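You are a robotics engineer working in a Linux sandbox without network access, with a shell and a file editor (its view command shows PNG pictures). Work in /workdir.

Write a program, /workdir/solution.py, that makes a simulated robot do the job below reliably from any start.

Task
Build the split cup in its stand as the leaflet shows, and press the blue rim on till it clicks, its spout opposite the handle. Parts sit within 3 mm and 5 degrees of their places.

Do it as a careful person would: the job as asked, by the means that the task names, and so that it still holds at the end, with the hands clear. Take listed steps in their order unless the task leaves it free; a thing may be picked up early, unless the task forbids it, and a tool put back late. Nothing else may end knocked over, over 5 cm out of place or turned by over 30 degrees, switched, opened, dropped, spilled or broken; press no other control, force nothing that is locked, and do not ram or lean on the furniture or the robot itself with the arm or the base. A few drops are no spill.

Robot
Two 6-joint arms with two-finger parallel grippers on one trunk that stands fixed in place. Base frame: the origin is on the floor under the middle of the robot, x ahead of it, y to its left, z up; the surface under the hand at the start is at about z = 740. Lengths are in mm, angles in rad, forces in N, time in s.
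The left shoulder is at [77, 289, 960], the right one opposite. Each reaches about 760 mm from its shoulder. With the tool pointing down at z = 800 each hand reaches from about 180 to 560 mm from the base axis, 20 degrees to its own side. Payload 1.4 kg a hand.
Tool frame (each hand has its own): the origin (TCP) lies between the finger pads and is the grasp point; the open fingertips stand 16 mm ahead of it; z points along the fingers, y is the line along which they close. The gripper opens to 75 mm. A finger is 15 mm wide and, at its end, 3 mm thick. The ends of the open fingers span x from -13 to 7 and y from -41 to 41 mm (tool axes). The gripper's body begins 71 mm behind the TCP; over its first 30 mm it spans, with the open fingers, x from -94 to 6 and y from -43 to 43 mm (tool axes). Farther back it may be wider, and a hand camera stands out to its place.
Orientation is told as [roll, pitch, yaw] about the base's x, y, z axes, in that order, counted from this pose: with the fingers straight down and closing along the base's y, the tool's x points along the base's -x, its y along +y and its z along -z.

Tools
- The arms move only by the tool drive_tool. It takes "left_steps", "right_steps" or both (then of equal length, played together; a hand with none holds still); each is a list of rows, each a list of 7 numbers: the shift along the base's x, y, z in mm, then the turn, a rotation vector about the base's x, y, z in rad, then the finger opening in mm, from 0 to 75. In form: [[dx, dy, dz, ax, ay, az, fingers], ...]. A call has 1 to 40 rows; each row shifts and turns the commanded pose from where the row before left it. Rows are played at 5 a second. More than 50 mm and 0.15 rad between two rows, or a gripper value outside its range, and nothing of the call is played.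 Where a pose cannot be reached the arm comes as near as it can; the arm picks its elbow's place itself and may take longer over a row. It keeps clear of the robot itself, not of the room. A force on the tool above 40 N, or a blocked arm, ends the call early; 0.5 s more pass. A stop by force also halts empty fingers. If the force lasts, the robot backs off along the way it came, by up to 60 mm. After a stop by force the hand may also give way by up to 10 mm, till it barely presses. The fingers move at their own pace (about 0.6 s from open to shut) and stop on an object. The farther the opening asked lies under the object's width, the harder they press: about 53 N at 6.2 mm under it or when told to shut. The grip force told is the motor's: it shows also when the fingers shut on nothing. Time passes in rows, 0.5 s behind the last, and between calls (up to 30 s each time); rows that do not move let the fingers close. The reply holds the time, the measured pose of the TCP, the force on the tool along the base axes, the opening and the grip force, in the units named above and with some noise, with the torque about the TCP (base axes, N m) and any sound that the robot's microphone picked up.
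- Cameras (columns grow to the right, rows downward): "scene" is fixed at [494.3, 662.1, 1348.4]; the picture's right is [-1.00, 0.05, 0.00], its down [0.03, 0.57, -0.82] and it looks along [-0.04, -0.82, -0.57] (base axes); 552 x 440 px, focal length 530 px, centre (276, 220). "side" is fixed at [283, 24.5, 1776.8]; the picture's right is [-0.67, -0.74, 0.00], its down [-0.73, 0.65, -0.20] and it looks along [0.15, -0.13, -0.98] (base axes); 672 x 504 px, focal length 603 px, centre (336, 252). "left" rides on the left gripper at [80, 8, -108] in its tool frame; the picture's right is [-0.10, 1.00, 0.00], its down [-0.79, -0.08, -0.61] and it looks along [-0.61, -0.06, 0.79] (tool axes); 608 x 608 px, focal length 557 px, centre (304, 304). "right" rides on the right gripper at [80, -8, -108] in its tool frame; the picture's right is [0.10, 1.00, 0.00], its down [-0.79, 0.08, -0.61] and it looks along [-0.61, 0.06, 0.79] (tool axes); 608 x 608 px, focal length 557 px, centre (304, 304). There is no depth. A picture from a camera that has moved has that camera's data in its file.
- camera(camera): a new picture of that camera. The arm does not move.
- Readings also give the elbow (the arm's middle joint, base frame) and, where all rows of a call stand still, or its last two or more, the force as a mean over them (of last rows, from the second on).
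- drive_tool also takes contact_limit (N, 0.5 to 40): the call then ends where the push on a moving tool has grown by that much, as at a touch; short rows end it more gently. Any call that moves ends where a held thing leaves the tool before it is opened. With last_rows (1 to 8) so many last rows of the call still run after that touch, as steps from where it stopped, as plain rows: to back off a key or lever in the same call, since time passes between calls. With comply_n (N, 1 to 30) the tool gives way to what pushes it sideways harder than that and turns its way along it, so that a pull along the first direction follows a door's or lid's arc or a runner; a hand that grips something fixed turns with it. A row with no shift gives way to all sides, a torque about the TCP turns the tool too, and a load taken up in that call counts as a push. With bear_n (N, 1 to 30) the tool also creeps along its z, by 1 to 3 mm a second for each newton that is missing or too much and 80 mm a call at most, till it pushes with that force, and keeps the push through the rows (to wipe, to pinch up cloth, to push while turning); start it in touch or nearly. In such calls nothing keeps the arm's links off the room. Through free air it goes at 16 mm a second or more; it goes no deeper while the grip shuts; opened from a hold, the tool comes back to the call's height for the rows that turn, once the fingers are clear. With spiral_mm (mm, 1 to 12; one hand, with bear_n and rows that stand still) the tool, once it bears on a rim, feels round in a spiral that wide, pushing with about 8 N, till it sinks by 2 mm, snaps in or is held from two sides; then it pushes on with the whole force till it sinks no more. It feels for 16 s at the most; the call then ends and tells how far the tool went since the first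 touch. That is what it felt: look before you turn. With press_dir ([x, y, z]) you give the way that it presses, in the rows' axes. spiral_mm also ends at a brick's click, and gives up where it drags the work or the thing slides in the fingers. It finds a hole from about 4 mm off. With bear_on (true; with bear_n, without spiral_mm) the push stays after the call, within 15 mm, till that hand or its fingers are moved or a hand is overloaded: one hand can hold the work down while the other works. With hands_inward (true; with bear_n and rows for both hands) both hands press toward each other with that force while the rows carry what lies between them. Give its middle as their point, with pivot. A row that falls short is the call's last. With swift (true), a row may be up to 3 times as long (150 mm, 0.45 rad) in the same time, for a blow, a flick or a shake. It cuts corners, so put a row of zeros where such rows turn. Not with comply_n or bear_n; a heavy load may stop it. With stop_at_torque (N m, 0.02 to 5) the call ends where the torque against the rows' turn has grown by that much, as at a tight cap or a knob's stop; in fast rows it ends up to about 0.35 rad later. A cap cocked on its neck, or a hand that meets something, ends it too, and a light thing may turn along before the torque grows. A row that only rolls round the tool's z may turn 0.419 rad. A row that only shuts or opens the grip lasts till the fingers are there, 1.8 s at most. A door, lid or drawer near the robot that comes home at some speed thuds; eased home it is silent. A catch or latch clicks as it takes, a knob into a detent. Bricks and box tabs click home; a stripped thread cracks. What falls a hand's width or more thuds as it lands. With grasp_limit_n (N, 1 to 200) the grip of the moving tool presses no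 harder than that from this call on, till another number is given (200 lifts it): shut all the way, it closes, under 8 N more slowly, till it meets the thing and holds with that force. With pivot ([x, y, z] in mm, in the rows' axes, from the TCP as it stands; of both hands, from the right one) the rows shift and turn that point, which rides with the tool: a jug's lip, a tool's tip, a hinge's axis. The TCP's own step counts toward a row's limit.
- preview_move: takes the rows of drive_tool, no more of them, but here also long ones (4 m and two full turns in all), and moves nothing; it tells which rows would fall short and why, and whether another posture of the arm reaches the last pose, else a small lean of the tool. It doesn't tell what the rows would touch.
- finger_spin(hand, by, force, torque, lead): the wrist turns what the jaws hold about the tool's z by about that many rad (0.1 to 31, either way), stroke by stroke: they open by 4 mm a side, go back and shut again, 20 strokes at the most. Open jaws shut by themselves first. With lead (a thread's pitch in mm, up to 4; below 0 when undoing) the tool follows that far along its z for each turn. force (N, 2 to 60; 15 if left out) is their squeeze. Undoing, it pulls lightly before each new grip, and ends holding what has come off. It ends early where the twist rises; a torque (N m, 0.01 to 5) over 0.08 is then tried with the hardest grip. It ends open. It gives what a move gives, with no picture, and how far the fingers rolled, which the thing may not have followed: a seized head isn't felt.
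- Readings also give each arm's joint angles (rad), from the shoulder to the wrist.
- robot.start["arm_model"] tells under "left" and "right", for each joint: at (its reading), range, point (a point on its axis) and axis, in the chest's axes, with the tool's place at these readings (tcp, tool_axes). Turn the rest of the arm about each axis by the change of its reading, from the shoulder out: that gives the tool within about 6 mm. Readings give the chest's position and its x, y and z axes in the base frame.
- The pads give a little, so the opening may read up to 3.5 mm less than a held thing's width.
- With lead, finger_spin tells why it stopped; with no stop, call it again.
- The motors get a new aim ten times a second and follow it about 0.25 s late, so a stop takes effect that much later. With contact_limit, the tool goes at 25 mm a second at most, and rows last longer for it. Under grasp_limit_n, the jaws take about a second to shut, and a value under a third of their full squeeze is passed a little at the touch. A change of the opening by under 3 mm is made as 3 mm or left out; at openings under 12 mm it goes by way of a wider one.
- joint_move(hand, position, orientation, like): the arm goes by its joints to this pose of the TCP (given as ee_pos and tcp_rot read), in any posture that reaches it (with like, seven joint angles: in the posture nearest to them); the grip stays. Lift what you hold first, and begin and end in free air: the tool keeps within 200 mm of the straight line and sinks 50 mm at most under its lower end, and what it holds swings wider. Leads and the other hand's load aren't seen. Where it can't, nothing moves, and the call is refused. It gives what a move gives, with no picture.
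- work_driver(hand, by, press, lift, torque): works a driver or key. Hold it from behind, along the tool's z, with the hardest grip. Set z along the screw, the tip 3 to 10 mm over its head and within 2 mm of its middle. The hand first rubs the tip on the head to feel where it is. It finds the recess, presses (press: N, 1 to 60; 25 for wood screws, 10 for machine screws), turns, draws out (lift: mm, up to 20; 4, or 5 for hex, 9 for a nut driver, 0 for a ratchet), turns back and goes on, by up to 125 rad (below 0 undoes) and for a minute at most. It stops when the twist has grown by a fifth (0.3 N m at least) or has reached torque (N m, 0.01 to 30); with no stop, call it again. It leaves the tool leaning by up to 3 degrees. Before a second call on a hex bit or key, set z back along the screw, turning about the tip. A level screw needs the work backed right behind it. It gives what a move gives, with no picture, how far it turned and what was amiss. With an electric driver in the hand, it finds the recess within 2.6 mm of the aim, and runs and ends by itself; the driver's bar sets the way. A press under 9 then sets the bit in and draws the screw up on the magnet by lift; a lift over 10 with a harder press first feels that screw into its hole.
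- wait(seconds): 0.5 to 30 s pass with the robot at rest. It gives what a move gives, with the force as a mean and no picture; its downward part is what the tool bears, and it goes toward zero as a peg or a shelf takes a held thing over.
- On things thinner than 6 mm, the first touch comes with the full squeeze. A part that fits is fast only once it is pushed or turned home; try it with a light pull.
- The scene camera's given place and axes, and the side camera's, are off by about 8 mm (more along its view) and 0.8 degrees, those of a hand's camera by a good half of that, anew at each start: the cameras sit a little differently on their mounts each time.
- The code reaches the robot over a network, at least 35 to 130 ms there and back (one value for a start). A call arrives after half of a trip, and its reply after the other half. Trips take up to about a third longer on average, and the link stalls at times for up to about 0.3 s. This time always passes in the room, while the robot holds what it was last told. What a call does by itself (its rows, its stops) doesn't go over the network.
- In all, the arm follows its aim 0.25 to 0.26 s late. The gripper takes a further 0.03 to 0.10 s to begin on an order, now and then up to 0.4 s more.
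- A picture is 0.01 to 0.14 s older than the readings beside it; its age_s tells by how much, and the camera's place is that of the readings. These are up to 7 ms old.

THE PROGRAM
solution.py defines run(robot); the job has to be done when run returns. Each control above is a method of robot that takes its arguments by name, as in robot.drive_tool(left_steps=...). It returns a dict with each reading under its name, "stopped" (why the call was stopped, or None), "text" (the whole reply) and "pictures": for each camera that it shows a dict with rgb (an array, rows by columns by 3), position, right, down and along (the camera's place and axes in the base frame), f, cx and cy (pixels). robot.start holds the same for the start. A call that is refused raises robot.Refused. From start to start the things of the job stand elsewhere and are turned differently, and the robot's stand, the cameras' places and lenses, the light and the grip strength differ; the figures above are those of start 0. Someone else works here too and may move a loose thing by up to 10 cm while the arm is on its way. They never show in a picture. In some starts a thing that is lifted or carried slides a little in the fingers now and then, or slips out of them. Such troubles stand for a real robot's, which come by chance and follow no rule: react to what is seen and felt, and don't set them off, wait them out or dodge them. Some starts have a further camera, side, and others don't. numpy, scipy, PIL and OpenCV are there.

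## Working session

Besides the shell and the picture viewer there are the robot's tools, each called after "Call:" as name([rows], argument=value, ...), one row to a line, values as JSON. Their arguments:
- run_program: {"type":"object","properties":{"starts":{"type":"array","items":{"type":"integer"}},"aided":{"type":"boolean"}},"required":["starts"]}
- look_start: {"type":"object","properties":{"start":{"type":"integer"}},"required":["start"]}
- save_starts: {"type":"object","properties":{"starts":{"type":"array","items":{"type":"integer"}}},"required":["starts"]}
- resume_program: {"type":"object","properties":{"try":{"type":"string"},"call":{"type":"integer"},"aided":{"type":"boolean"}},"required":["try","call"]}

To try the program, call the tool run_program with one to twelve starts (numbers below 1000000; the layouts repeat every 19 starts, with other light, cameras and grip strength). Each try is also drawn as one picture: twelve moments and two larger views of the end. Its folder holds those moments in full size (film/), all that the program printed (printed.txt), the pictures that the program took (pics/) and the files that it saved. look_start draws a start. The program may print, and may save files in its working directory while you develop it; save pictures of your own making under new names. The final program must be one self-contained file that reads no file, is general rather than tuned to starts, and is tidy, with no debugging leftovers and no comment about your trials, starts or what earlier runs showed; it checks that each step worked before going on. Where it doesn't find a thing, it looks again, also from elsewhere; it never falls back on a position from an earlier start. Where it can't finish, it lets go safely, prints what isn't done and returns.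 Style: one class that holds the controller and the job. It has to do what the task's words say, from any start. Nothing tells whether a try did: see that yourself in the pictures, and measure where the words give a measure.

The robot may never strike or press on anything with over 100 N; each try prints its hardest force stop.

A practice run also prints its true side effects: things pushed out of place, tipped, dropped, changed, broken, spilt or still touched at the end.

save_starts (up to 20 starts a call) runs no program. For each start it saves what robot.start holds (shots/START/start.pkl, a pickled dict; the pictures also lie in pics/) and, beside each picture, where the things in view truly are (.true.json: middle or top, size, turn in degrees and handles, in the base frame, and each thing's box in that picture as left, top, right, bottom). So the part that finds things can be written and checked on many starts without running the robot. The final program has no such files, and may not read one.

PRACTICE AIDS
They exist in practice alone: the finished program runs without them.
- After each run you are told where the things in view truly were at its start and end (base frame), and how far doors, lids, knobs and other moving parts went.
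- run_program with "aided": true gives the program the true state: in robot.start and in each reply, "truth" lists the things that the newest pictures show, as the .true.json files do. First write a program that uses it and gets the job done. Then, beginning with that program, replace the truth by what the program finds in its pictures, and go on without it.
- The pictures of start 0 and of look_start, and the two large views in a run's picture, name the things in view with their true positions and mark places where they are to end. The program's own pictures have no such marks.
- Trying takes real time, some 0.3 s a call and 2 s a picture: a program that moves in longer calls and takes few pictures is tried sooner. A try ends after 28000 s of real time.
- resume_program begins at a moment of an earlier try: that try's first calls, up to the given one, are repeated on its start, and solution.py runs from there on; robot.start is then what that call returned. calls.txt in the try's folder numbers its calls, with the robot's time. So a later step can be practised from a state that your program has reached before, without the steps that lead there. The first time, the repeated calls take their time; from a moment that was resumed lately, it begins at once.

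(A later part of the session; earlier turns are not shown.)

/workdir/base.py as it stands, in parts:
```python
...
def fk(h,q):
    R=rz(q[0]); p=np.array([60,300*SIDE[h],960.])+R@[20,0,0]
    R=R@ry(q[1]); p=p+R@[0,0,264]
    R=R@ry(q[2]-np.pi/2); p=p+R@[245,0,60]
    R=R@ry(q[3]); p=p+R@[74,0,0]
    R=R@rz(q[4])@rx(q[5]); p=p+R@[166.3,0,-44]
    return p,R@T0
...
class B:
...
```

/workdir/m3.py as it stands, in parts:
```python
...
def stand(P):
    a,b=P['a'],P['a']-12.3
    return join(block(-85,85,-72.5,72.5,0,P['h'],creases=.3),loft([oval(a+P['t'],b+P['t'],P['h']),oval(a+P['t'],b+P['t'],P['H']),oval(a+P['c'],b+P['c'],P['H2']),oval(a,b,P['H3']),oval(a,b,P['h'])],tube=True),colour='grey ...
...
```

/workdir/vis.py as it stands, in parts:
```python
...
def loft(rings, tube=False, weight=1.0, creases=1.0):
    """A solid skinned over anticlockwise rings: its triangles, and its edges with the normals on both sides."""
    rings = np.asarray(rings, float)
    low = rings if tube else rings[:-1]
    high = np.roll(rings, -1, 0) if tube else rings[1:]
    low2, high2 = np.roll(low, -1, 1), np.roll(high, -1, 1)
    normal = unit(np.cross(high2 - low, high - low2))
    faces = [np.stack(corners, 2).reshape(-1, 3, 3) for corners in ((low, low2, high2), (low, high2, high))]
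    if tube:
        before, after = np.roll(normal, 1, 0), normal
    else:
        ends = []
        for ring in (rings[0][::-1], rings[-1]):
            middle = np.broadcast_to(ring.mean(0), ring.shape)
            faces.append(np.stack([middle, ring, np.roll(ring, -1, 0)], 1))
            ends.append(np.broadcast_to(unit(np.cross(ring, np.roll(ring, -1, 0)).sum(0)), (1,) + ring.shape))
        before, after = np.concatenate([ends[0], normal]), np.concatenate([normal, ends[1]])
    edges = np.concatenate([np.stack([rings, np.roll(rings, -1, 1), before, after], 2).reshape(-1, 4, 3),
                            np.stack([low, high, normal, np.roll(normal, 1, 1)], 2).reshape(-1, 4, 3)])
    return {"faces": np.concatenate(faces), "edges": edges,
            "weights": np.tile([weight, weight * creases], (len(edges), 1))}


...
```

Call:
run_program(starts=[0], aided=true)

```text
start 0: the program ran to its end; ended at 36 s after 37 calls; force stops 0; side effects: none; picture: runs/006_start0/film.png
truly, at the start (base frame, mm): split cup middle [525.0, 148.0, 791.0], turned 0.0 degrees; wide divider middle [470.0, -305.0, 801.0], turned -90.0 degrees; medium divider middle [470.0, -185.0, 801.0], turned -90.0 degrees; medium divider middle [470.0, -345.0, 801.0], turned -90.0 degrees; narrow divider middle [470.0, -267.0, 801.0], turned -90.0 degrees; narrow divider middle [470.0, -227.0, 801.0], turned -90.0 degrees; cup handle middle [554.0, 231.0, 772.0], turned -113.0 degrees; spout rim middle [630.0, -241.0, 765.0], turned 0.0 degrees; cup stand middle [505.0, -35.0, 763.0], turned -90.0 degrees; split cup board middle [555.0, -35.0, 777.0], turned -90.0 degrees
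truly, at the end (base frame, mm): split cup middle [525.0, 148.0, 791.0], turned 0.0 degrees; wide divider middle [470.0, -305.0, 801.0], turned -90.0 degrees; medium divider middle [470.0, -185.0, 801.0], turned -90.0 degrees; medium divider middle [470.0, -345.0, 801.0], turned -90.0 degrees; narrow divider middle [470.0, -267.0, 801.0], turned -90.0 degrees; narrow divider middle [470.0, -227.0, 801.0], turned -90.0 degrees; cup handle middle [554.0, 231.0, 772.0], turned -113.0 degrees; spout rim middle [630.0, -241.0, 765.0], turned 0.0 degrees; cup stand middle [505.0, -35.0, 763.0], turned -90.0 degrees; split cup board middle [555.0, -35.0, 777.0], turned -90.0 degrees
```

```bash
cd /workdir; python3 - <<'E'
from base import *
D=pickle.load(open('runs/006_start0/D.pkl','rb'));h='right'
def jac(q):
    p,R=fk(h,q);J=[]
    for i in range(6):
        a,A=fk(h,q+np.eye(6)[i]*1e-5);J.append(np.r_[(a-p)/1e3,Rot.from_matrix(A@R.T).as_rotvec()]*1e5)
    return np.array(J).T
U=np.array([d[1]-d[2] for d in D]);T=np.array([-jac(d[2]).T@np.r_[d[3],d[4]] for d in D])
for j in range(6):
    for sl in(slice(0,25),slice(0,None)):
        c=np.polyfit(U[sl,j],T[sl,j],1);print(j,c,np.std(T[sl,j]-np.polyval(c,U[sl,j])).round(3),end='   ')
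    print()
for d,u in zip(D[25:],U[25:]): print(fk(h,d[1])[0].round(),fk(h,d[2])[0].round(1),d[3],(u*1e3).round())
E
```

```text
0 [32.371 -0.048] 0.242   0 [30.84  -0.035] 0.232   
1 [30.957 -0.215] 0.682   1 [67.482 -0.29 ] 0.762   
2 [91.053 -0.214] 0.524   2 [72.54  -0.344] 0.566   
3 [18.778 -0.349] 0.648   3 [11.009 -0.256] 0.621   
4 [6.671 0.035] 0.127   4 [6.765 0.029] 0.117   
5 [6.459 0.032] 0.059   5 [6.866 0.027] 0.056   
[350. -80. 765.] [353.6 -76.4 773.8] [0.0, -0.2, 2.9] [  0.  17.  16. -21.  -2.  -7.]
[350. -80. 757.] [353.5 -76.2 766.8] [0.9, 1.0, 3.3] [  0.  21.  15. -23.  -5.  -5.]
[350. -80. 749.] [352.5 -76.5 757.1] [0.0, 1.1, 5.2] [ -1.  15.  18. -28.  -3.  -7.]
[350. -80. 741.] [352.5 -76.5 756.6] [-2.4, -1.8, 9.9] [ -1.  38.  21. -53.  -3.  -5.]
[350. -80. 733.] [352.7 -76.8 756. ] [-3.2, -2.8, 15.2] [ -1.  59.  25. -80.  -2.  -5.]
[350. -80. 725.] [352.5 -76.6 755.4] [-6.8, -5.1, 21.2] [  -2.   82.   26. -103.   -3.   -3.]
[350. -80. 717.] [352.8 -76.6 754.8] [-9.4, -5.5, 27.9] [  -1.  105.   27. -127.   -3.   -1.]
[350. -80. 790.] [349.1 -80.5 781.5] [-0.1, -0.5, -2.2] [  1. -24.  -4.  19.  -4.   2.]
```

```bash
cd /workdir; mkdir -p src
cat > src/a_geometry.py <<'E'
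"""Builds the split cup in its stand: cup, wide, medium and narrow dividers, handle, rim.

Lengths are in mm, angles in rad, forces in N. Poses are 4 x 4 matrices. A twist is a small shift and turn in the
frame that it moves.
"""
import itertools

import cv2
import numpy as np
from scipy.optimize import linear_sum_assignment
from scipy.spatial import cKDTree
from scipy.spatial.transform import Rotation

X, Y, Z = np.eye(3)


# ---------------------------------------------------------------- rigid poses

def turn(vector):
    return cv2.Rodrigues(np.asarray(vector, float))[0]


def pose(place=(0, 0, 0), rotation=None):
    result = np.eye(4)
    result[:3, 3] = place
    if rotation is not None:
        result[:3, :3] = rotation
    return result


def flat_pose(x, y, z, yaw):
    return pose((x, y, z), turn(yaw * Z))


def inverse(frame):
    return pose(-frame[:3, :3].T @ frame[:3, 3], frame[:3, :3].T)


def carry(frames, points):
    """Points moved by one pose or by a stack of poses."""
    moved = np.asarray(points, float) @ np.swapaxes(frames[..., :3, :3], -1, -2)
    return moved + (frames[..., :3, 3] if np.ndim(points) == 1 else frames[..., None, :3, 3])


def twist(steps):
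    """The poses of one twist or of a stack of twists."""
    steps = np.array(steps, float)
    result = np.tile(np.eye(4), steps.shape[:-1] + (1, 1))
    result[..., :3, :3] = Rotation.from_rotvec(steps[..., 3:]).as_matrix()
    result[..., :3, 3] = steps[..., :3]
    return result


def untwist(frame):
    return np.r_[frame[:3, 3], Rotation.from_matrix(frame[:3, :3]).as_rotvec()]


def adjoint(frame):
    """Maps a twist of a frame to the same twist of its parent."""
    rotation = frame[:3, :3]
    return np.block([[rotation, np.cross(frame[:3, 3], rotation.T).T], [np.zeros((3, 3)), rotation]])


def doubt(shift, angle, frame=None):
    """The covariance of a twist from its standard deviations along and about the axes of a child frame."""
    root = np.diag(np.r_[np.broadcast_to(shift, 3), np.broadcast_to(angle, 3)].astype(float))
    if frame is not None:
        root = adjoint(frame) @ root
    return root @ root.T


def blend(first, last, shares):
    """Poses on the straight way between two poses."""
    return first @ twist(np.outer(shares, untwist(inverse(first) @ last)))


def unit(vectors):
    vectors = np.asarray(vectors, float)
    return vectors / (np.linalg.norm(vectors, axis=-1, keepdims=True) + 1e-12)


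# ---------------------------------------------------------------- shapes

def loft(rings, tube=False, weight=1.0, creases=1.0):
    """A solid skinned over anticlockwise rings: its triangles, and its edges with the normals on both sides."""
    rings = np.asarray(rings, float)
    low = rings if tube else rings[:-1]
    high = np.roll(rings, -1, 0) if tube else rings[1:]
    low2, high2 = np.roll(low, -1, 1), np.roll(high, -1, 1)
    normal = unit(np.cross(high2 - low, high - low2))
    faces = [np.stack(corners, 2).reshape(-1, 3, 3) for corners in ((low, low2, high2), (low, high2, high))]
    if tube:
        before, after = np.roll(normal, 1, 0), normal
    else:
        ends = []
        for ring in (rings[0][::-1], rings[-1]):
            faces.append(np.stack([np.broadcast_to(ring[0], ring[2:].shape), ring[1:-1], ring[2:]], 1))
            ends.append(np.broadcast_to(unit(np.cross(ring, np.roll(ring, -1, 0)).sum(0)), (1,) + ring.shape))
        before, after = np.concatenate([ends[0], normal]), np.concatenate([normal, ends[1]])
    edges = np.concatenate([np.stack([rings, np.roll(rings, -1, 1), before, after], 2).reshape(-1, 4, 3),
                            np.stack([low, high, normal, np.roll(normal, 1, 1)], 2).reshape(-1, 4, 3)])
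    return {"faces": np.concatenate(faces), "edges": edges,
            "weights": np.tile([weight, weight * creases], (len(edges), 1))}


def oval(a, b, z, count=48):
    angle = np.arange(count) * 2 * np.pi / count
    return np.c_[a * np.cos(angle), b * np.sin(angle), np.full(count, float(z))]


def oblong(xs, ys, z):
    (x0, x1), (y0, y1) = sorted(xs), sorted(ys)
    return [(x0, y0, z), (x1, y0, z), (x1, y1, z), (x0, y1, z)]


def block(xs, ys, zs, **options):
    return loft([oblong(xs, ys, z) for z in zs], **options)


def bevelled(xs, ys, zs, bevel):
    rings = []
    for inset, z in ((bevel, zs[0]), (0, zs[0] + bevel), (0, zs[1] - bevel), (bevel, zs[1])):
        x0, x1, y0, y1 = xs[0] + inset, xs[1] - inset, ys[0] + inset, ys[1] - inset
        rings.append([(x0 + bevel, y0, z), (x1 - bevel, y0, z), (x1, y0 + bevel, z), (x1, y1 - bevel, z),
                      (x1 - bevel, y1, z), (x0 + bevel, y1, z), (x0, y1 - bevel, z), (x0, y0 + bevel, z)])
    return loft(rings, creases=0)


def join(*solids, colour=None, spacing=9.0):
    """One solid out of several, with its corners, its middle and points spread over its edges."""
    whole = {key: np.concatenate([solid[key] for solid in solids]) for key in ("faces", "edges", "weights")}
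    corners = np.unique(whole["edges"][:, 0], axis=0)
    points = np.concatenate([np.linspace(a, b, 2 + int(np.linalg.norm(b - a) / spacing))
                             for a, b in whole["edges"][:, :2]])
    points = points[np.unique(np.round(points / spacing), axis=0, return_index=True)[1]]
    return {**whole, "colour": colour, "corners": corners, "points": points,
            "middle": (corners.min(0) + corners.max(0)) / 2}


def cup_solid():
    parts = [loft([oval(67, 55, 0), oval(67, 55, CUP_TOP), oval(64, 52, CUP_TOP), oval(64, 52, CUP_FLOOR)]),
             loft([oblong((-11.3, 11.3), (-70, -54), 31), oblong((-11.3, 11.3), (-70, -54), 65),
                   oblong((-9.5, 9.5), (-68, -59.6), 65), oblong((-9.5, 9.5), (-68, -59.6), 34)])]
    for slot, inner in ((0, 45.3), (22, 42.2), (-22, 42.2), (44, 29.2), (-44, 29.2)):
        for side, end in itertools.product((-1, 1), repeat=2):
            ys = (end * inner, end * (52.5 * np.sqrt(1 - ((slot + 2.6 * side) / 64.5) ** 2)))
            rib, tip = (slot + 1.8 * side, slot + 3.4 * side), (slot + 3.1 * side, slot + 3.4 * side)
            parts.append(loft([oblong(rib, ys, CUP_FLOOR), oblong(rib, ys, 78), oblong(tip, ys, 80.7)], weight=0.3))
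    return join(*parts, colour="grey")


def stand_solid():
    collar = [oval(76.5, 64.3, STAND_FLOOR), oval(76.5, 64.3, 28.5), oval(71.4, 59.2, 28.5),
              oval(68.5, 56.3, STAND_FLOOR)]
    return join(block((-85, 85), (-72.5, 72.5), (0, STAND_FLOOR), creases=0.3), loft(collar, tube=True), colour="grey")


def board_solid():
    """The board with its racks and its post. Its origin lies on its top, under the stand."""
    racks = [block((x + 1.8 * side, x + 8 * side), (RACK_Y - 25, RACK_Y + 25), (0, 22), weight=0.5, creases=0.3)
             for x in RACK_XS for side in (-1, 1)]
    return join(block((-410, 410), (-115, 215), (-BOARD_THICKNESS, 0), weight=0.3, creases=1), *racks,
                block((-321.5, -298.5), (13, 27), (0, 66), weight=0.5, creases=0.3), colour="wood")


def divider_solid(width, colour):
    def plate(*levels):
        return loft([oblong((-1.2, 1.2), (-half, half), z) for half, z in levels], creases=0)
    half = width / 2
    tab = plate((14, 78), (14, 101), (10, 105))
    tab["weights"][:4] = 0
    return join(plate((half - 4, 0), (half, 5.5), (half, 79)), tab, colour=colour)


def handle_solid():
    return join(bevelled((-8, 8), (-23.5, -10.2), (-36, 35), 1.8), bevelled((-8, 8), (-22.5, 23.2), (22.6, 36), 1.5),
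                bevelled((-7.9, 7.9), (17.5, 23.6), (-9.8, 24.6), 0.6), colour="black", spacing=5.0)


def rim_solid():
    parts = [loft([oval(72, 60, 0), oval(72, 60, 11.8), oval(70, 58, 12.8), oval(60.8, 48.8, 12.8),
                   oval(60.8, 48.8, 9.8), oval(69, 57, 9.8), oval(69, 57, 0)], tube=True, creases=0.3)]
    lip = np.array([(-34.8, 46, 13.3), (34.8, 46, 13.3), (11.8, 87, 28.6), (-11.8, 87, 28.6)])
    parts.append(loft([lip - 2 * Z, lip], creases=0.2))
    wall = np.array([[(32.5, 46, 13.3), (34.8, 46, 13.3), (11.8, 87, 28.6), (9.5, 87, 28.6)],
                     [(32.5, 46, 28), (34.8, 46, 28), (11.8, 85, 31), (9.5, 85, 31)]])
    parts += [loft(rings, weight=0.5, creases=0.3) for rings in (wall, wall[:, ::-1] * (-1, 1, 1))]
    return join(*parts, colour="blue")


def hand_solid(opening, swell=0.0):
    """The gripper in its tool frame. Only the fingers' edges are fit to pictures."""
    parts = [block((-95, 8), (-46, 46), (-88, -56), weight=0), block((-71, -17), (-27, 27), (-200, -88), weight=0)]
    for side in (-1, 1):
        parts.append(loft([oblong((back - swell, front + swell), (side * (opening / 2 + inner - swell * (opening > 20)),
                                                                 side * (opening / 2 + outer + swell)), z + swell)
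                           for z, back, front, inner, outer in FINGER], creases=0))
    return {"colour": "black", **{key: np.concatenate([part[key] for part in parts]) for key in parts[0]}}


TABLE_TOP = 740
BOARD_THICKNESS = 9
STAND_FLOOR = 16
CUP_FLOOR, CUP_TOP = 3, 84
RACK_XS, RACK_Y = (150, 190, 230, 270, 310), -35
# Sections of a finger: z, its two edges in x, its inner and outer face in y.
FINGER = ((-57, -90, 3.1, 4.7, 27), (-46, -84, 3.8, 3.6, 24.5), (-28, -45, 4.7, 2, 16), (-10, -28, 5.7, 0.6, 7.5),
          (13, -8, 7, 0, 2.6), (16, -4, 5.5, 0.1, 2.4))
DIVIDERS = {"wide divider": (102, "yellow"), "first medium divider": (95, "teal"),
            "second medium divider": (95, "teal"), "first narrow divider": (71, "pink"),
            "second narrow divider": (71, "pink")}
SOLIDS = {"board": board_solid(), "stand": stand_solid(), "cup": cup_solid(), "handle": handle_solid(),
          "rim": rim_solid(), **{name: divider_solid(*kind) for name, kind in DIVIDERS.items()}}
E
cat > src/c_arm.py <<'E'


# ---------------------------------------------------------------- the arms

SIDES = {"left": 1, "right": -1}
OTHER = {"left": "right", "right": "left"}
SHOULDER = np.array([60.0, 300.0, 960.0])
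SHOULDER_OFFSET, UPPER_ARM, FOREARM, WRIST_LINK = 20.0, 264.0, np.array([245.0, 0, 60.0]), 74.0
WRIST_TO_TOOL = pose((166.3, 0, -44), np.array([[0, 0, 1], [0, 1, 0], [-1, 0, 0]]))
JOINT_LOW = np.array([-1.7, -1.2, 0.50, -1.50, -1.50, -2.03])
JOINT_HIGH = np.array([1.7, 2.0, 2.75, 1.50, 1.50, 2.03])
FRICTION_LAG = np.array([0.004, 0.020, 0.014, 0.011, 0.011, 0.007])  # how far a moving joint trails its command
LEAST_STEP = np.array([0.002, 0.006, 0.007, 0.004, 0.004, 0.004])  # how far it slips once it breaks free
STIFFNESS = np.array([80.0, 70.0, 80.0, 20.0, 10.0, 10.0]) * 1000  # N mm per rad


def hinge(axis, angles, offset):
    """A stack of poses that shift by an offset and then turn about a coordinate axis."""
    result = np.tile(pose(offset), np.shape(angles) + (1, 1))
    a, b = (axis + 1) % 3, (axis + 2) % 3
    result[..., a, a] = result[..., b, b] = np.cos(angles)
    result[..., b, a] = np.sin(angles)
    result[..., a, b] = -np.sin(angles)
    return result


def links(hand, joints):
    """The frames of an arm's six links and of its tool."""
    q = np.moveaxis(np.asarray(joints, float), -1, 0)
    return list(itertools.accumulate([
        hinge(2, q[0], SHOULDER * (1, SIDES[hand], 1)), hinge(1, q[1], SHOULDER_OFFSET * X),
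        hinge(1, q[2] - np.pi / 2, UPPER_ARM * Z), hinge(1, q[3], FOREARM), hinge(2, q[4], WRIST_LINK * X),
        hinge(0, q[5], (0, 0, 0)), WRIST_TO_TOOL], np.matmul))


def tool_at(hand, joints):
    return links(hand, joints)[-1]


def joints_for(hand, tools):
    """Joint angles, elbow up, for one tool pose or a stack. Out of reach the elbow is straight."""
    wrist = tools @ inverse(WRIST_TO_TOOL)
    x, y, z = np.moveaxis(wrist[..., :3, 3] - SHOULDER * (1, SIDES[hand], 1), -1, 0)
    swing = np.arctan2(y, x)
    axes = hinge(2, -swing, (0, 0, 0)) @ wrist
    pitch = np.arctan2(-axes[..., 2, 0], axes[..., 0, 0])
    out, up = np.hypot(x, y) - SHOULDER_OFFSET - WRIST_LINK * np.cos(pitch), z + WRIST_LINK * np.sin(pitch)
    forearm = np.linalg.norm(FOREARM)
    bend = np.arccos(np.clip((out ** 2 + up ** 2 - UPPER_ARM ** 2 - forearm ** 2) / (2 * UPPER_ARM * forearm), -1, 1))
    shoulder = np.arctan2(out, up) - np.arctan2(forearm * np.sin(bend), UPPER_ARM + forearm * np.cos(bend))
    elbow = bend + np.arctan2(FOREARM[2], FOREARM[0])
    return np.stack([swing, shoulder, elbow, pitch - shoulder - elbow + np.pi / 2,
                     np.arcsin(np.clip(axes[..., 1, 0], -1, 1)), np.arctan2(-axes[..., 1, 2], axes[..., 1, 1])], -1)


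def slack(joints):
    """How far the joints are from their nearest limit."""
    return np.minimum(joints - JOINT_LOW, JOINT_HIGH - joints).min(-1)


def tool_jacobian(hand, joints):
    """The tool's twist for each joint."""
    frames = links(hand, joints)
    back = inverse(frames[-1])
    return np.transpose([adjoint(back @ frame)[:, 3 + axis] for frame, axis in zip(frames, (2, 1, 1, 1, 2, 0))])


def camera_mount(hand):
    along = unit((-0.609, -0.060 * SIDES[hand], 0.791))
    down = unit(np.cross(along, (-0.098 * SIDES[hand], 0.995, 0)))
    return pose((80, 8 * SIDES[hand], -108), np.c_[np.cross(down, along), down, along])


def hand_points(opening):
    """Points on the fingers' ends, and on the rest of the gripper, camera and wrist, in the tool frame."""
    sections = np.array(FINGER, float)
    fingers = []
    for z in (16, 13, 7, 0, -8, -18, -30, -46, -57):
        back, front, inner, outer = (np.interp(z, sections[:, 0], column) for column in sections.T[1:])
        fingers += [(x, side * (opening / 2 + y), z) for x in np.linspace(back, front, 2 + int((front - back) / 22))
                    for y in (inner, outer) for side in (-1, 1)]
    fingers = np.array(fingers)
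    body = list(itertools.product((-94, -44, 6), (-43, 0, 43), (-66, -90)))
    camera = list(itertools.product((66, 94), (-20, 20), (-102, -130))) + [(30, 0, -112), (50, 0, -112)]
    wrist = [oval(radius, radius, z, 8) - 44 * X for radius, z in ((30, -120), (42, -150), (42, -200))]
    return fingers[fingers[:, 2] > -20], np.concatenate([fingers[fingers[:, 2] <= -20], body, camera, *wrist])


def arm_points(hand, joints, opening):
    """Points on the hand and along the arm, for one posture or a stack."""
    frames = links(hand, joints)
    sleeve = [(x, y, z + x * FOREARM[2] / FOREARM[0]) for x in np.linspace(0, 275, 7) for y in (-40, 40)
              for z in (-35, 35)]
    motor = list(itertools.product((35, 100), (-35, 35), (45, 92)))
    return np.concatenate([carry(frames[-1], np.concatenate(hand_points(opening))), carry(frames[2], sleeve),
                           carry(frames[3], motor)], -2)


# ---------------------------------------------------------------- ways to hold the parts

PAD = np.array([0.0, 0.0, 9.0])  # the middle of the fingers' rounded ends, in the tool frame


def pinches(point, closing, inward, leans, width, opening, merit=0.0, centred=0.0):
    """Grips with the pads on a point, the fingers leaning by some degrees about the line on which they close.

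    With centred, the fingers' cross section that far behind the point is centred on it.
    """
    result = []
    for side, lean in itertools.product((-1, 1), np.radians(leans)):
        y = side * unit(closing)
        across = np.cross(y, inward)
        axes = turn(-lean * y) @ np.c_[across, y, inward]
        aside = centred * (np.tan(np.radians(43) - lean) - np.tan(lean)) / 2
        result.append({"tool": pose(point + aside * across - axes @ PAD, axes), "width": width, "opening": opening,
                       "merit": merit - 0.25 * (lean - 0.35) ** 2})
    return result


def round_pinches(a, b, z, degrees, **options):
    return [grip for t in np.radians(degrees) for grip in
            pinches(np.array([a * np.cos(t), b * np.sin(t), z]), (b * np.cos(t), a * np.sin(t), 0), -Z, **options)]


def cup_grips():
    wall = {"leans": range(-10, 51, 10), "centred": 12}
    return (round_pinches(65, 53, 70, (0, 180), width=4, opening=24, **wall)
            + round_pinches(65, 53, 70, (-16, 16, 164, 196), width=4, opening=18, merit=-0.04, **wall)
            + round_pinches(65, 50.2, 70, (90,), width=10, opening=28, merit=-0.08, **wall))


def rim_grips():
    return round_pinches(66, 54, 9, range(-216, 37, 12), leans=range(-10, 51, 10), width=12, opening=28, centred=3)


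def handle_grips():
    grips = []
    for side in (-1, 1):
        grips += pinches(np.array([2 * side, 3.5, 29.3]), Z, -side * X, range(0, 46, 15), 13.4, 30, centred=5)
        for z in (4, -14):
            grips += pinches(np.array([2 * side, -16.8, z]), Y, -side * X, range(-30, 51, 10), 13.3, 28)
    for z in (-24, 29):
        grips += pinches(np.array([0, -13.0, z]), X, -Y, range(-30, 61, 15), 16, 34, merit=-0.05)
    return grips


GRIPS = {"cup": cup_grips(), "rim": rim_grips(), "handle": handle_grips(),
         **dict.fromkeys(DIVIDERS, pinches(88 * Z, X, -Z, range(0, 66, 5), 2.4, 18))}
E
cat > t.py <<'E'
exec(open('src/a_geometry.py').read()+open('src/c_arm.py').read())
np.set_printoptions(precision=2,suppress=True,linewidth=200)
import base as B
q=np.array([.3,.5,1.2,.4,.3,.7]); print(np.abs(tool_at('left',q)-pose(*B.fk('left',q))).max(),joints_for('left',tool_at('left',q)),{k:len(v) for k,v in GRIPS.items()},[len(x) for x in hand_points(20)])
for sx,sy in[(505,-135),(505,-35),(505,65),(555,-85),(555,15)]:
    C=flat_pose(sx,sy,765,-np.pi/2); print('stand',sx,sy)
    for name,G,lift in[('wide divider',C@pose((-44,0,3)),115),('handle',C@pose((0,-84.3,43.6)),45),('rim',C@pose((0,0,74)),45),('cup',C,30)]:
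        for h in SIDES:
            T=G@np.array([g['tool'] for g in GRIPS[name]]); s=np.minimum(slack(joints_for(h,T)),slack(joints_for(h,pose(lift*Z)@T)))
            ok=np.where(s>.05)[0]
            if name=='handle':
                low=carry(T,hand_points(28)[1])[...,2].min(1)
                print('  ',name,h,[('XYZ'[np.abs(GRIPS[name][i]['tool'][:3,1]).argmax()],(T[i,:3,2]*10).round().astype(int).tolist(),int(low[i]),round(float(s[i]),2)) for i in ok if low[i]>765 and abs(carry(GRIPS[name][i]['tool'],PAD)[2]+14)>1])
            else: print('  ',name,h,len(ok),sorted(set(np.degrees(np.arcsin(-T[ok,2,0])).round().astype(int).tolist()))[:1],end='')
        print()
E
python3 t.py
```

```text
0.0 [0.3 0.5 1.2 0.4 0.3 0.7] {'cup': 98, 'rim': 308, 'handle': 116, 'wide divider': 28, 'first medium divider': 28, 'second medium divider': 28, 'first narrow divider': 28, 'second narrow divider': 28} [60, 112]
stand 505 -135
   wide divider left 4 [50]   wide divider right 10 [20]
   handle left [('Z', [0, -10, 0], 794, 0.27), ('Z', [3, -10, 0], 794, 0.12), ('Z', [-3, -10, 0], 794, 0.14), ('Y', [0, -9, -5], 786, 0.79)]
   handle right [('Y', [0, 9, -5], 786, 0.46), ('Y', [0, 9, -5], 767, 0.45), ('Y', [0, 8, -6], 783, 0.46), ('Y', [0, 6, -8], 800, 0.4)]

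   rim left 23 [40]   rim right 142 [-10]
   cup left 5 [40]   cup right 35 [-10]
stand 505 -35
   wide divider left 8 [30]   wide divider right 7 [35]
   handle left [('Z', [0, -10, 0], 794, 0.1), ('Y', [0, -9, -5], 786, 0.66)]
   handle right [('Y', [0, 9, -5], 786, 0.56)]

   rim left 64 [-10]   rim right 108 [-10]
   cup left 18 [20]   cup right 26 [10]
stand 505 65
   wide divider left 10 [20]   wide divider right 3 [55]
   handle left [('Y', [0, -9, -5], 767, 0.13), ('Y', [0, -8, -6], 783, 0.15), ('Y', [0, -6, -8], 800, 0.14), ('Y', [0, -9, -5], 786, 0.52)]
   handle right [('Z', [0, 10, 0], 794, 0.14), ('Y', [0, 9, -5], 786, 0.7)]

   rim left 118 [-10]   rim right 47 [-10]
   cup left 29 [0]   cup right 14 [20]
stand 555 -85
   wide divider left 4 [50]   wide divider right 7 [35]
   handle left [('Z', [0, -10, 0], 794, 0.35), ('Z', [3, -10, 0], 794, 0.18), ('Z', [0, -10, 0], 794, 0.07), ('Z', [-3, -10, 0], 794, 0.12), ('Y', [0, -9, -5], 786, 0.68)]
   handle right [('Y', [0, 9, -5], 786, 0.49), ('Y', [0, 9, -5], 767, 0.26), ('Y', [0, 8, -6], 783, 0.26), ('Y', [0, 6, -8], 800, 0.24)]

   rim left 21 [40]   rim right 86 [-10]
   cup left 7 [40]   cup right 21 [10]
stand 555 15
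   wide divider left 7 [35]   wide divider right 4 [50]
   handle left [('Z', [0, -10, 0], 794, 0.16), ('Z', [3, -10, 0], 794, 0.06), ('Y', [0, -9, -5], 786, 0.56)]
   handle right [('Z', [0, 10, 0], 794, 0.22), ('Z', [3, 10, 0], 794, 0.09), ('Y', [0, 9, -5], 786, 0.6)]

   rim left 49 [-10]   rim right 42 [30]
   cup left 15 [20]   cup right 12 [30]
```

```bash
cd /workdir && ls -la . src runs && cat src/a_geometry.py
```

```text
.:
total 140
drwxr-xr-x  8 agent agent  4096 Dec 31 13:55 .
drwxr-xr-x 22 root  root   4096 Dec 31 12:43 ..
-rw-r--r--  1 agent agent  5080 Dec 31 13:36 base.py
-rw-r--r--  1 agent agent  2302 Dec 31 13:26 cup.pkl
-rw-r--r--  1 agent agent  2337 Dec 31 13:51 dev.py
-rw-r--r--  1 agent agent   517 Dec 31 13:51 grip.pkl
-rw-r--r--  1 agent agent   687 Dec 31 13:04 kin.py
-rw-r--r--  1 agent agent 19136 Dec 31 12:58 list.txt
-rw-r--r--  1 agent agent  2168 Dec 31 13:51 m2.py
-rw-r--r--  1 agent agent  4260 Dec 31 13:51 m3.py
-rw-r--r--  1 agent agent   955 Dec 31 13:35 m_arm.py
-rw-r--r--  1 agent agent  1993 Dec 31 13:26 m_cup.py
-rw-r--r--  1 agent agent  3374 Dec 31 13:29 m_rest.py
-rw-r--r--  1 agent agent   778 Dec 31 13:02 mont.py
drwxr-xr-x  2 agent agent  4096 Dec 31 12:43 pics
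drwxr-xr-x  8 agent agent  4096 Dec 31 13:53 runs
drwxr-xr-x 22 agent agent  4096 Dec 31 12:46 shots
-rw-r--r--  1 agent agent  5809 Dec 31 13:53 solution.py
drwxr-xr-x  2 agent agent  4096 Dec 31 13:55 src
drwxr-xr-x  3 agent agent  4096 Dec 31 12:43 start0
-rw-r--r--  1 agent agent  1289 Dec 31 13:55 t.py
-rw-r--r--  1 agent agent   650 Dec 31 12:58 tools_list.py
drwxr-xr-x  2 agent agent  4096 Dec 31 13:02 v
-rw-r--r--  1 agent agent 12918 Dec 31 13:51 vis.py

runs:
total 32
drwxr-xr-x 8 agent agent 4096 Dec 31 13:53 .
drwxr-xr-x 8 agent agent 4096 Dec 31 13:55 ..
drwxr-xr-x 4 agent agent 4096 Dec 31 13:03 002_start0
drwxr-xr-x 4 agent agent 4096 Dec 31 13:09 003_start7
drwxr-xr-x 4 agent agent 4096 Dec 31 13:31 004_start7
drwxr-xr-x 4 agent agent 4096 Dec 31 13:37 005_start0
drwxr-xr-x 4 agent agent 4096 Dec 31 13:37 005_start4
drwxr-xr-x 4 agent agent 4096 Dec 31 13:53 006_start0

src:
total 28
drwxr-xr-x 2 agent agent 4096 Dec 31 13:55 .
drwxr-xr-x 8 agent agent 4096 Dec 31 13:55 ..
-rw-r--r-- 1 agent agent 9749 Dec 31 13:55 a_geometry.py
-rw-r--r-- 1 agent agent 7125 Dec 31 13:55 c_arm.py
"""Builds the split cup in its stand: cup, wide, medium and narrow dividers, handle, rim.

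Lengths are in mm, angles in rad, forces in N. Poses are 4 x 4 matrices. A twist is a small shift and turn in the
frame that it moves.
"""
import itertools

import cv2
import numpy as np
from scipy.optimize import linear_sum_assignment
from scipy.spatial import cKDTree
from scipy.spatial.transform import Rotation

X, Y, Z = np.eye(3)


# ---------------------------------------------------------------- rigid poses

def turn(vector):
    return cv2.Rodrigues(np.asarray(vector, float))[0]


def pose(place=(0, 0, 0), rotation=None):
    result = np.eye(4)
    result[:3, 3] = place
    if rotation is not None:
        result[:3, :3] = rotation
    return result


def flat_pose(x, y, z, yaw):
    return pose((x, y, z), turn(yaw * Z))


def inverse(frame):
    return pose(-frame[:3, :3].T @ frame[:3, 3], frame[:3, :3].T)


def carry(frames, points):
    """Points moved by one pose or by a stack of poses."""
    moved = np.asarray(points, float) @ np.swapaxes(frames[..., :3, :3], -1, -2)
    return moved + (frames[..., :3, 3] if np.ndim(points) == 1 else frames[..., None, :3, 3])


def twist(steps):
    """The poses of one twist or of a stack of twists."""
    steps = np.array(steps, float)
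    result = np.tile(np.eye(4), steps.shape[:-1] + (1, 1))
    result[..., :3, :3] = Rotation.from_rotvec(steps[..., 3:]).as_matrix()
    result[..., :3, 3] = steps[..., :3]
    return result


def untwist(frame):
    return np.r_[frame[:3, 3], Rotation.from_matrix(frame[:3, :3]).as_rotvec()]


def adjoint(frame):
    """Maps a twist of a frame to the same twist of its parent."""
    rotation = frame[:3, :3]
    return np.block([[rotation, np.cross(frame[:3, 3], rotation.T).T], [np.zeros((3, 3)), rotation]])


def doubt(shift, angle, frame=None):
    """The covariance of a twist from its standard deviations along and about the axes of a child frame."""
    root = np.diag(np.r_[np.broadcast_to(shift, 3), np.broadcast_to(angle, 3)].astype(float))
    if frame is not None:
        root = adjoint(frame) @ root
    return root @ root.T


def blend(first, last, shares):
    """Poses on the straight way between two poses."""
    return first @ twist(np.outer(shares, untwist(inverse(first) @ last)))


def unit(vectors):
    vectors = np.asarray(vectors, float)
    return vectors / (np.linalg.norm(vectors, axis=-1, keepdims=True) + 1e-12)


# ---------------------------------------------------------------- shapes

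def loft(rings, tube=False, weight=1.0, creases=1.0):
    """A solid skinned over anticlockwise rings: its triangles, and its edges with the normals on both sides."""
    rings = np.asarray(rings, float)
    low = rings if tube else rings[:-1]
    high = np.roll(rings, -1, 0) if tube else rings[1:]
    low2, high2 = np.roll(low, -1, 1), np.roll(high, -1, 1)
    normal = unit(np.cross(high2 - low, high - low2))
    faces = [np.stack(corners, 2).reshape(-1, 3, 3) for corners in ((low, low2, high2), (low, high2, high))]
    if tube:
        before, after = np.roll(normal, 1, 0), normal
    else:
        ends = []
        for ring in (rings[0][::-1], rings[-1]):
            faces.append(np.stack([np.broadcast_to(ring[0], ring[2:].shape), ring[1:-1], ring[2:]], 1))
            ends.append(np.broadcast_to(unit(np.cross(ring, np.roll(ring, -1, 0)).sum(0)), (1,) + ring.shape))
        before, after = np.concatenate([ends[0], normal]), np.concatenate([normal, ends[1]])
    edges = np.concatenate([np.stack([rings, np.roll(rings, -1, 1), before, after], 2).reshape(-1, 4, 3),
                            np.stack([low, high, normal, np.roll(normal, 1, 1)], 2).reshape(-1, 4, 3)])
    return {"faces": np.concatenate(faces), "edges": edges,
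            "weights": np.tile([weight, weight * creases], (len(edges), 1))}


def oval(a, b, z, count=48):
    angle = np.arange(count) * 2 * np.pi / count
    return np.c_[a * np.cos(angle), b * np.sin(angle), np.full(count, float(z))]


def oblong(xs, ys, z):
    (x0, x1), (y0, y1) = sorted(xs), sorted(ys)
    return [(x0, y0, z), (x1, y0, z), (x1, y1, z), (x0, y1, z)]


def block(xs, ys, zs, **options):
    return loft([oblong(xs, ys, z) for z in zs], **options)


def bevelled(xs, ys, zs, bevel):
    rings = []
    for inset, z in ((bevel, zs[0]), (0, zs[0] + bevel), (0, zs[1] - bevel), (bevel, zs[1])):
        x0, x1, y0, y1 = xs[0] + inset, xs[1] - inset, ys[0] + inset, ys[1] - inset
        rings.append([(x0 + bevel, y0, z), (x1 - bevel, y0, z), (x1, y0 + bevel, z), (x1, y1 - bevel, z),
                      (x1 - bevel, y1, z), (x0 + bevel, y1, z), (x0, y1 - bevel, z), (x0, y0 + bevel, z)])
    return loft(rings, creases=0)


def join(*solids, colour=None, spacing=9.0):
    """One solid out of several, with its corners, its middle and points spread over its edges."""
    whole = {key: np.concatenate([solid[key] for solid in solids]) for key in ("faces", "edges", "weights")}
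    corners = np.unique(whole["edges"][:, 0], axis=0)
    points = np.concatenate([np.linspace(a, b, 2 + int(np.linalg.norm(b - a) / spacing))
                             for a, b in whole["edges"][:, :2]])
    points = points[np.unique(np.round(points / spacing), axis=0, return_index=True)[1]]
    return {**whole, "colour": colour, "corners": corners, "points": points,
            "middle": (corners.min(0) + corners.max(0)) / 2}


def cup_solid():
    parts = [loft([oval(67, 55, 0), oval(67, 55, CUP_TOP), oval(64, 52, CUP_TOP), oval(64, 52, CUP_FLOOR)]),
             loft([oblong((-11.3, 11.3), (-70, -54), 31), oblong((-11.3, 11.3), (-70, -54), 65),
                   oblong((-9.5, 9.5), (-68, -59.6), 65), oblong((-9.5, 9.5), (-68, -59.6), 34)])]
    for slot, inner in ((0, 45.3), (22, 42.2), (-22, 42.2), (44, 29.2), (-44, 29.2)):
        for side, end in itertools.product((-1, 1), repeat=2):
            ys = (end * inner, end * (52.5 * np.sqrt(1 - ((slot + 2.6 * side) / 64.5) ** 2)))
            rib, tip = (slot + 1.8 * side, slot + 3.4 * side), (slot + 3.1 * side, slot + 3.4 * side)
            parts.append(loft([oblong(rib, ys, CUP_FLOOR), oblong(rib, ys, 78), oblong(tip, ys, 80.7)], weight=0.3))
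    return join(*parts, colour="grey")


def stand_solid():
    collar = [oval(76.5, 64.3, STAND_FLOOR), oval(76.5, 64.3, 28.5), oval(71.4, 59.2, 28.5),
              oval(68.5, 56.3, STAND_FLOOR)]
    return join(block((-85, 85), (-72.5, 72.5), (0, STAND_FLOOR), creases=0.3), loft(collar, tube=True), colour="grey")


def board_solid():
    """The board with its racks and its post. Its origin lies on its top, under the stand."""
    racks = [block((x + 1.8 * side, x + 8 * side), (RACK_Y - 25, RACK_Y + 25), (0, 22), weight=0.5, creases=0.3)
             for x in RACK_XS for side in (-1, 1)]
    return join(block((-410, 410), (-115, 215), (-BOARD_THICKNESS, 0), weight=0.3, creases=1), *racks,
                block((-321.5, -298.5), (13, 27), (0, 66), weight=0.5, creases=0.3), colour="wood")


def divider_solid(width, colour):
    def plate(*levels):
        return loft([oblong((-1.2, 1.2), (-half, half), z) for half, z in levels], creases=0)
    half = width / 2
    tab = plate((14, 78), (14, 101), (10, 105))
    tab["weights"][:4] = 0
    return join(plate((half - 4, 0), (half, 5.5), (half, 79)), tab, colour=colour)


def handle_solid():
    return join(bevelled((-8, 8), (-23.5, -10.2), (-36, 35), 1.8), bevelled((-8, 8), (-22.5, 23.2), (22.6, 36), 1.5),
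                bevelled((-7.9, 7.9), (17.5, 23.6), (-9.8, 24.6), 0.6), colour="black", spacing=5.0)


def rim_solid():
    parts = [loft([oval(72, 60, 0), oval(72, 60, 11.8), oval(70, 58, 12.8), oval(60.8, 48.8, 12.8),
                   oval(60.8, 48.8, 9.8), oval(69, 57, 9.8), oval(69, 57, 0)], tube=True, creases=0.3)]
    lip = np.array([(-34.8, 46, 13.3), (34.8, 46, 13.3), (11.8, 87, 28.6), (-11.8, 87, 28.6)])
    parts.append(loft([lip - 2 * Z, lip], creases=0.2))
    wall = np.array([[(32.5, 46, 13.3), (34.8, 46, 13.3), (11.8, 87, 28.6), (9.5, 87, 28.6)],
                     [(32.5, 46, 28), (34.8, 46, 28), (11.8, 85, 31), (9.5, 85, 31)]])
    parts += [loft(rings, weight=0.5, creases=0.3) for rings in (wall, wall[:, ::-1] * (-1, 1, 1))]
    return join(*parts, colour="blue")


def hand_solid(opening, swell=0.0):
    """The gripper in its tool frame. Only the fingers' edges are fit to pictures."""
    parts = [block((-95, 8), (-46, 46), (-88, -56), weight=0), block((-71, -17), (-27, 27), (-200, -88), weight=0)]
    for side in (-1, 1):
        parts.append(loft([oblong((back - swell, front + swell), (side * (opening / 2 + inner - swell * (opening > 20)),
                                                                 side * (opening / 2 + outer + swell)), z + swell)
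                           for z, back, front, inner, outer in FINGER], creases=0))
    return {"colour": "black", **{key: np.concatenate([part[key] for part in parts]) for key in parts[0]}}


TABLE_TOP = 740
BOARD_THICKNESS = 9
STAND_FLOOR = 16
CUP_FLOOR, CUP_TOP = 3, 84
RACK_XS, RACK_Y = (150, 190, 230, 270, 310), -35
# Sections of a finger: z, its two edges in x, its inner and outer face in y.
FINGER = ((-57, -90, 3.1, 4.7, 27), (-46, -84, 3.8, 3.6, 24.5), (-28, -45, 4.7, 2, 16), (-10, -28, 5.7, 0.6, 7.5),
          (13, -8, 7, 0, 2.6), (16, -4, 5.5, 0.1, 2.4))
DIVIDERS = {"wide divider": (102, "yellow"), "first medium divider": (95, "teal"),
            "second medium divider": (95, "teal"), "first narrow divider": (71, "pink"),
            "second narrow divider": (71, "pink")}
SOLIDS = {"board": board_solid(), "stand": stand_solid(), "cup": cup_solid(), "handle": handle_solid(),
          "rim": rim_solid(), **{name: divider_solid(*kind) for name, kind in DIVIDERS.items()}}
```

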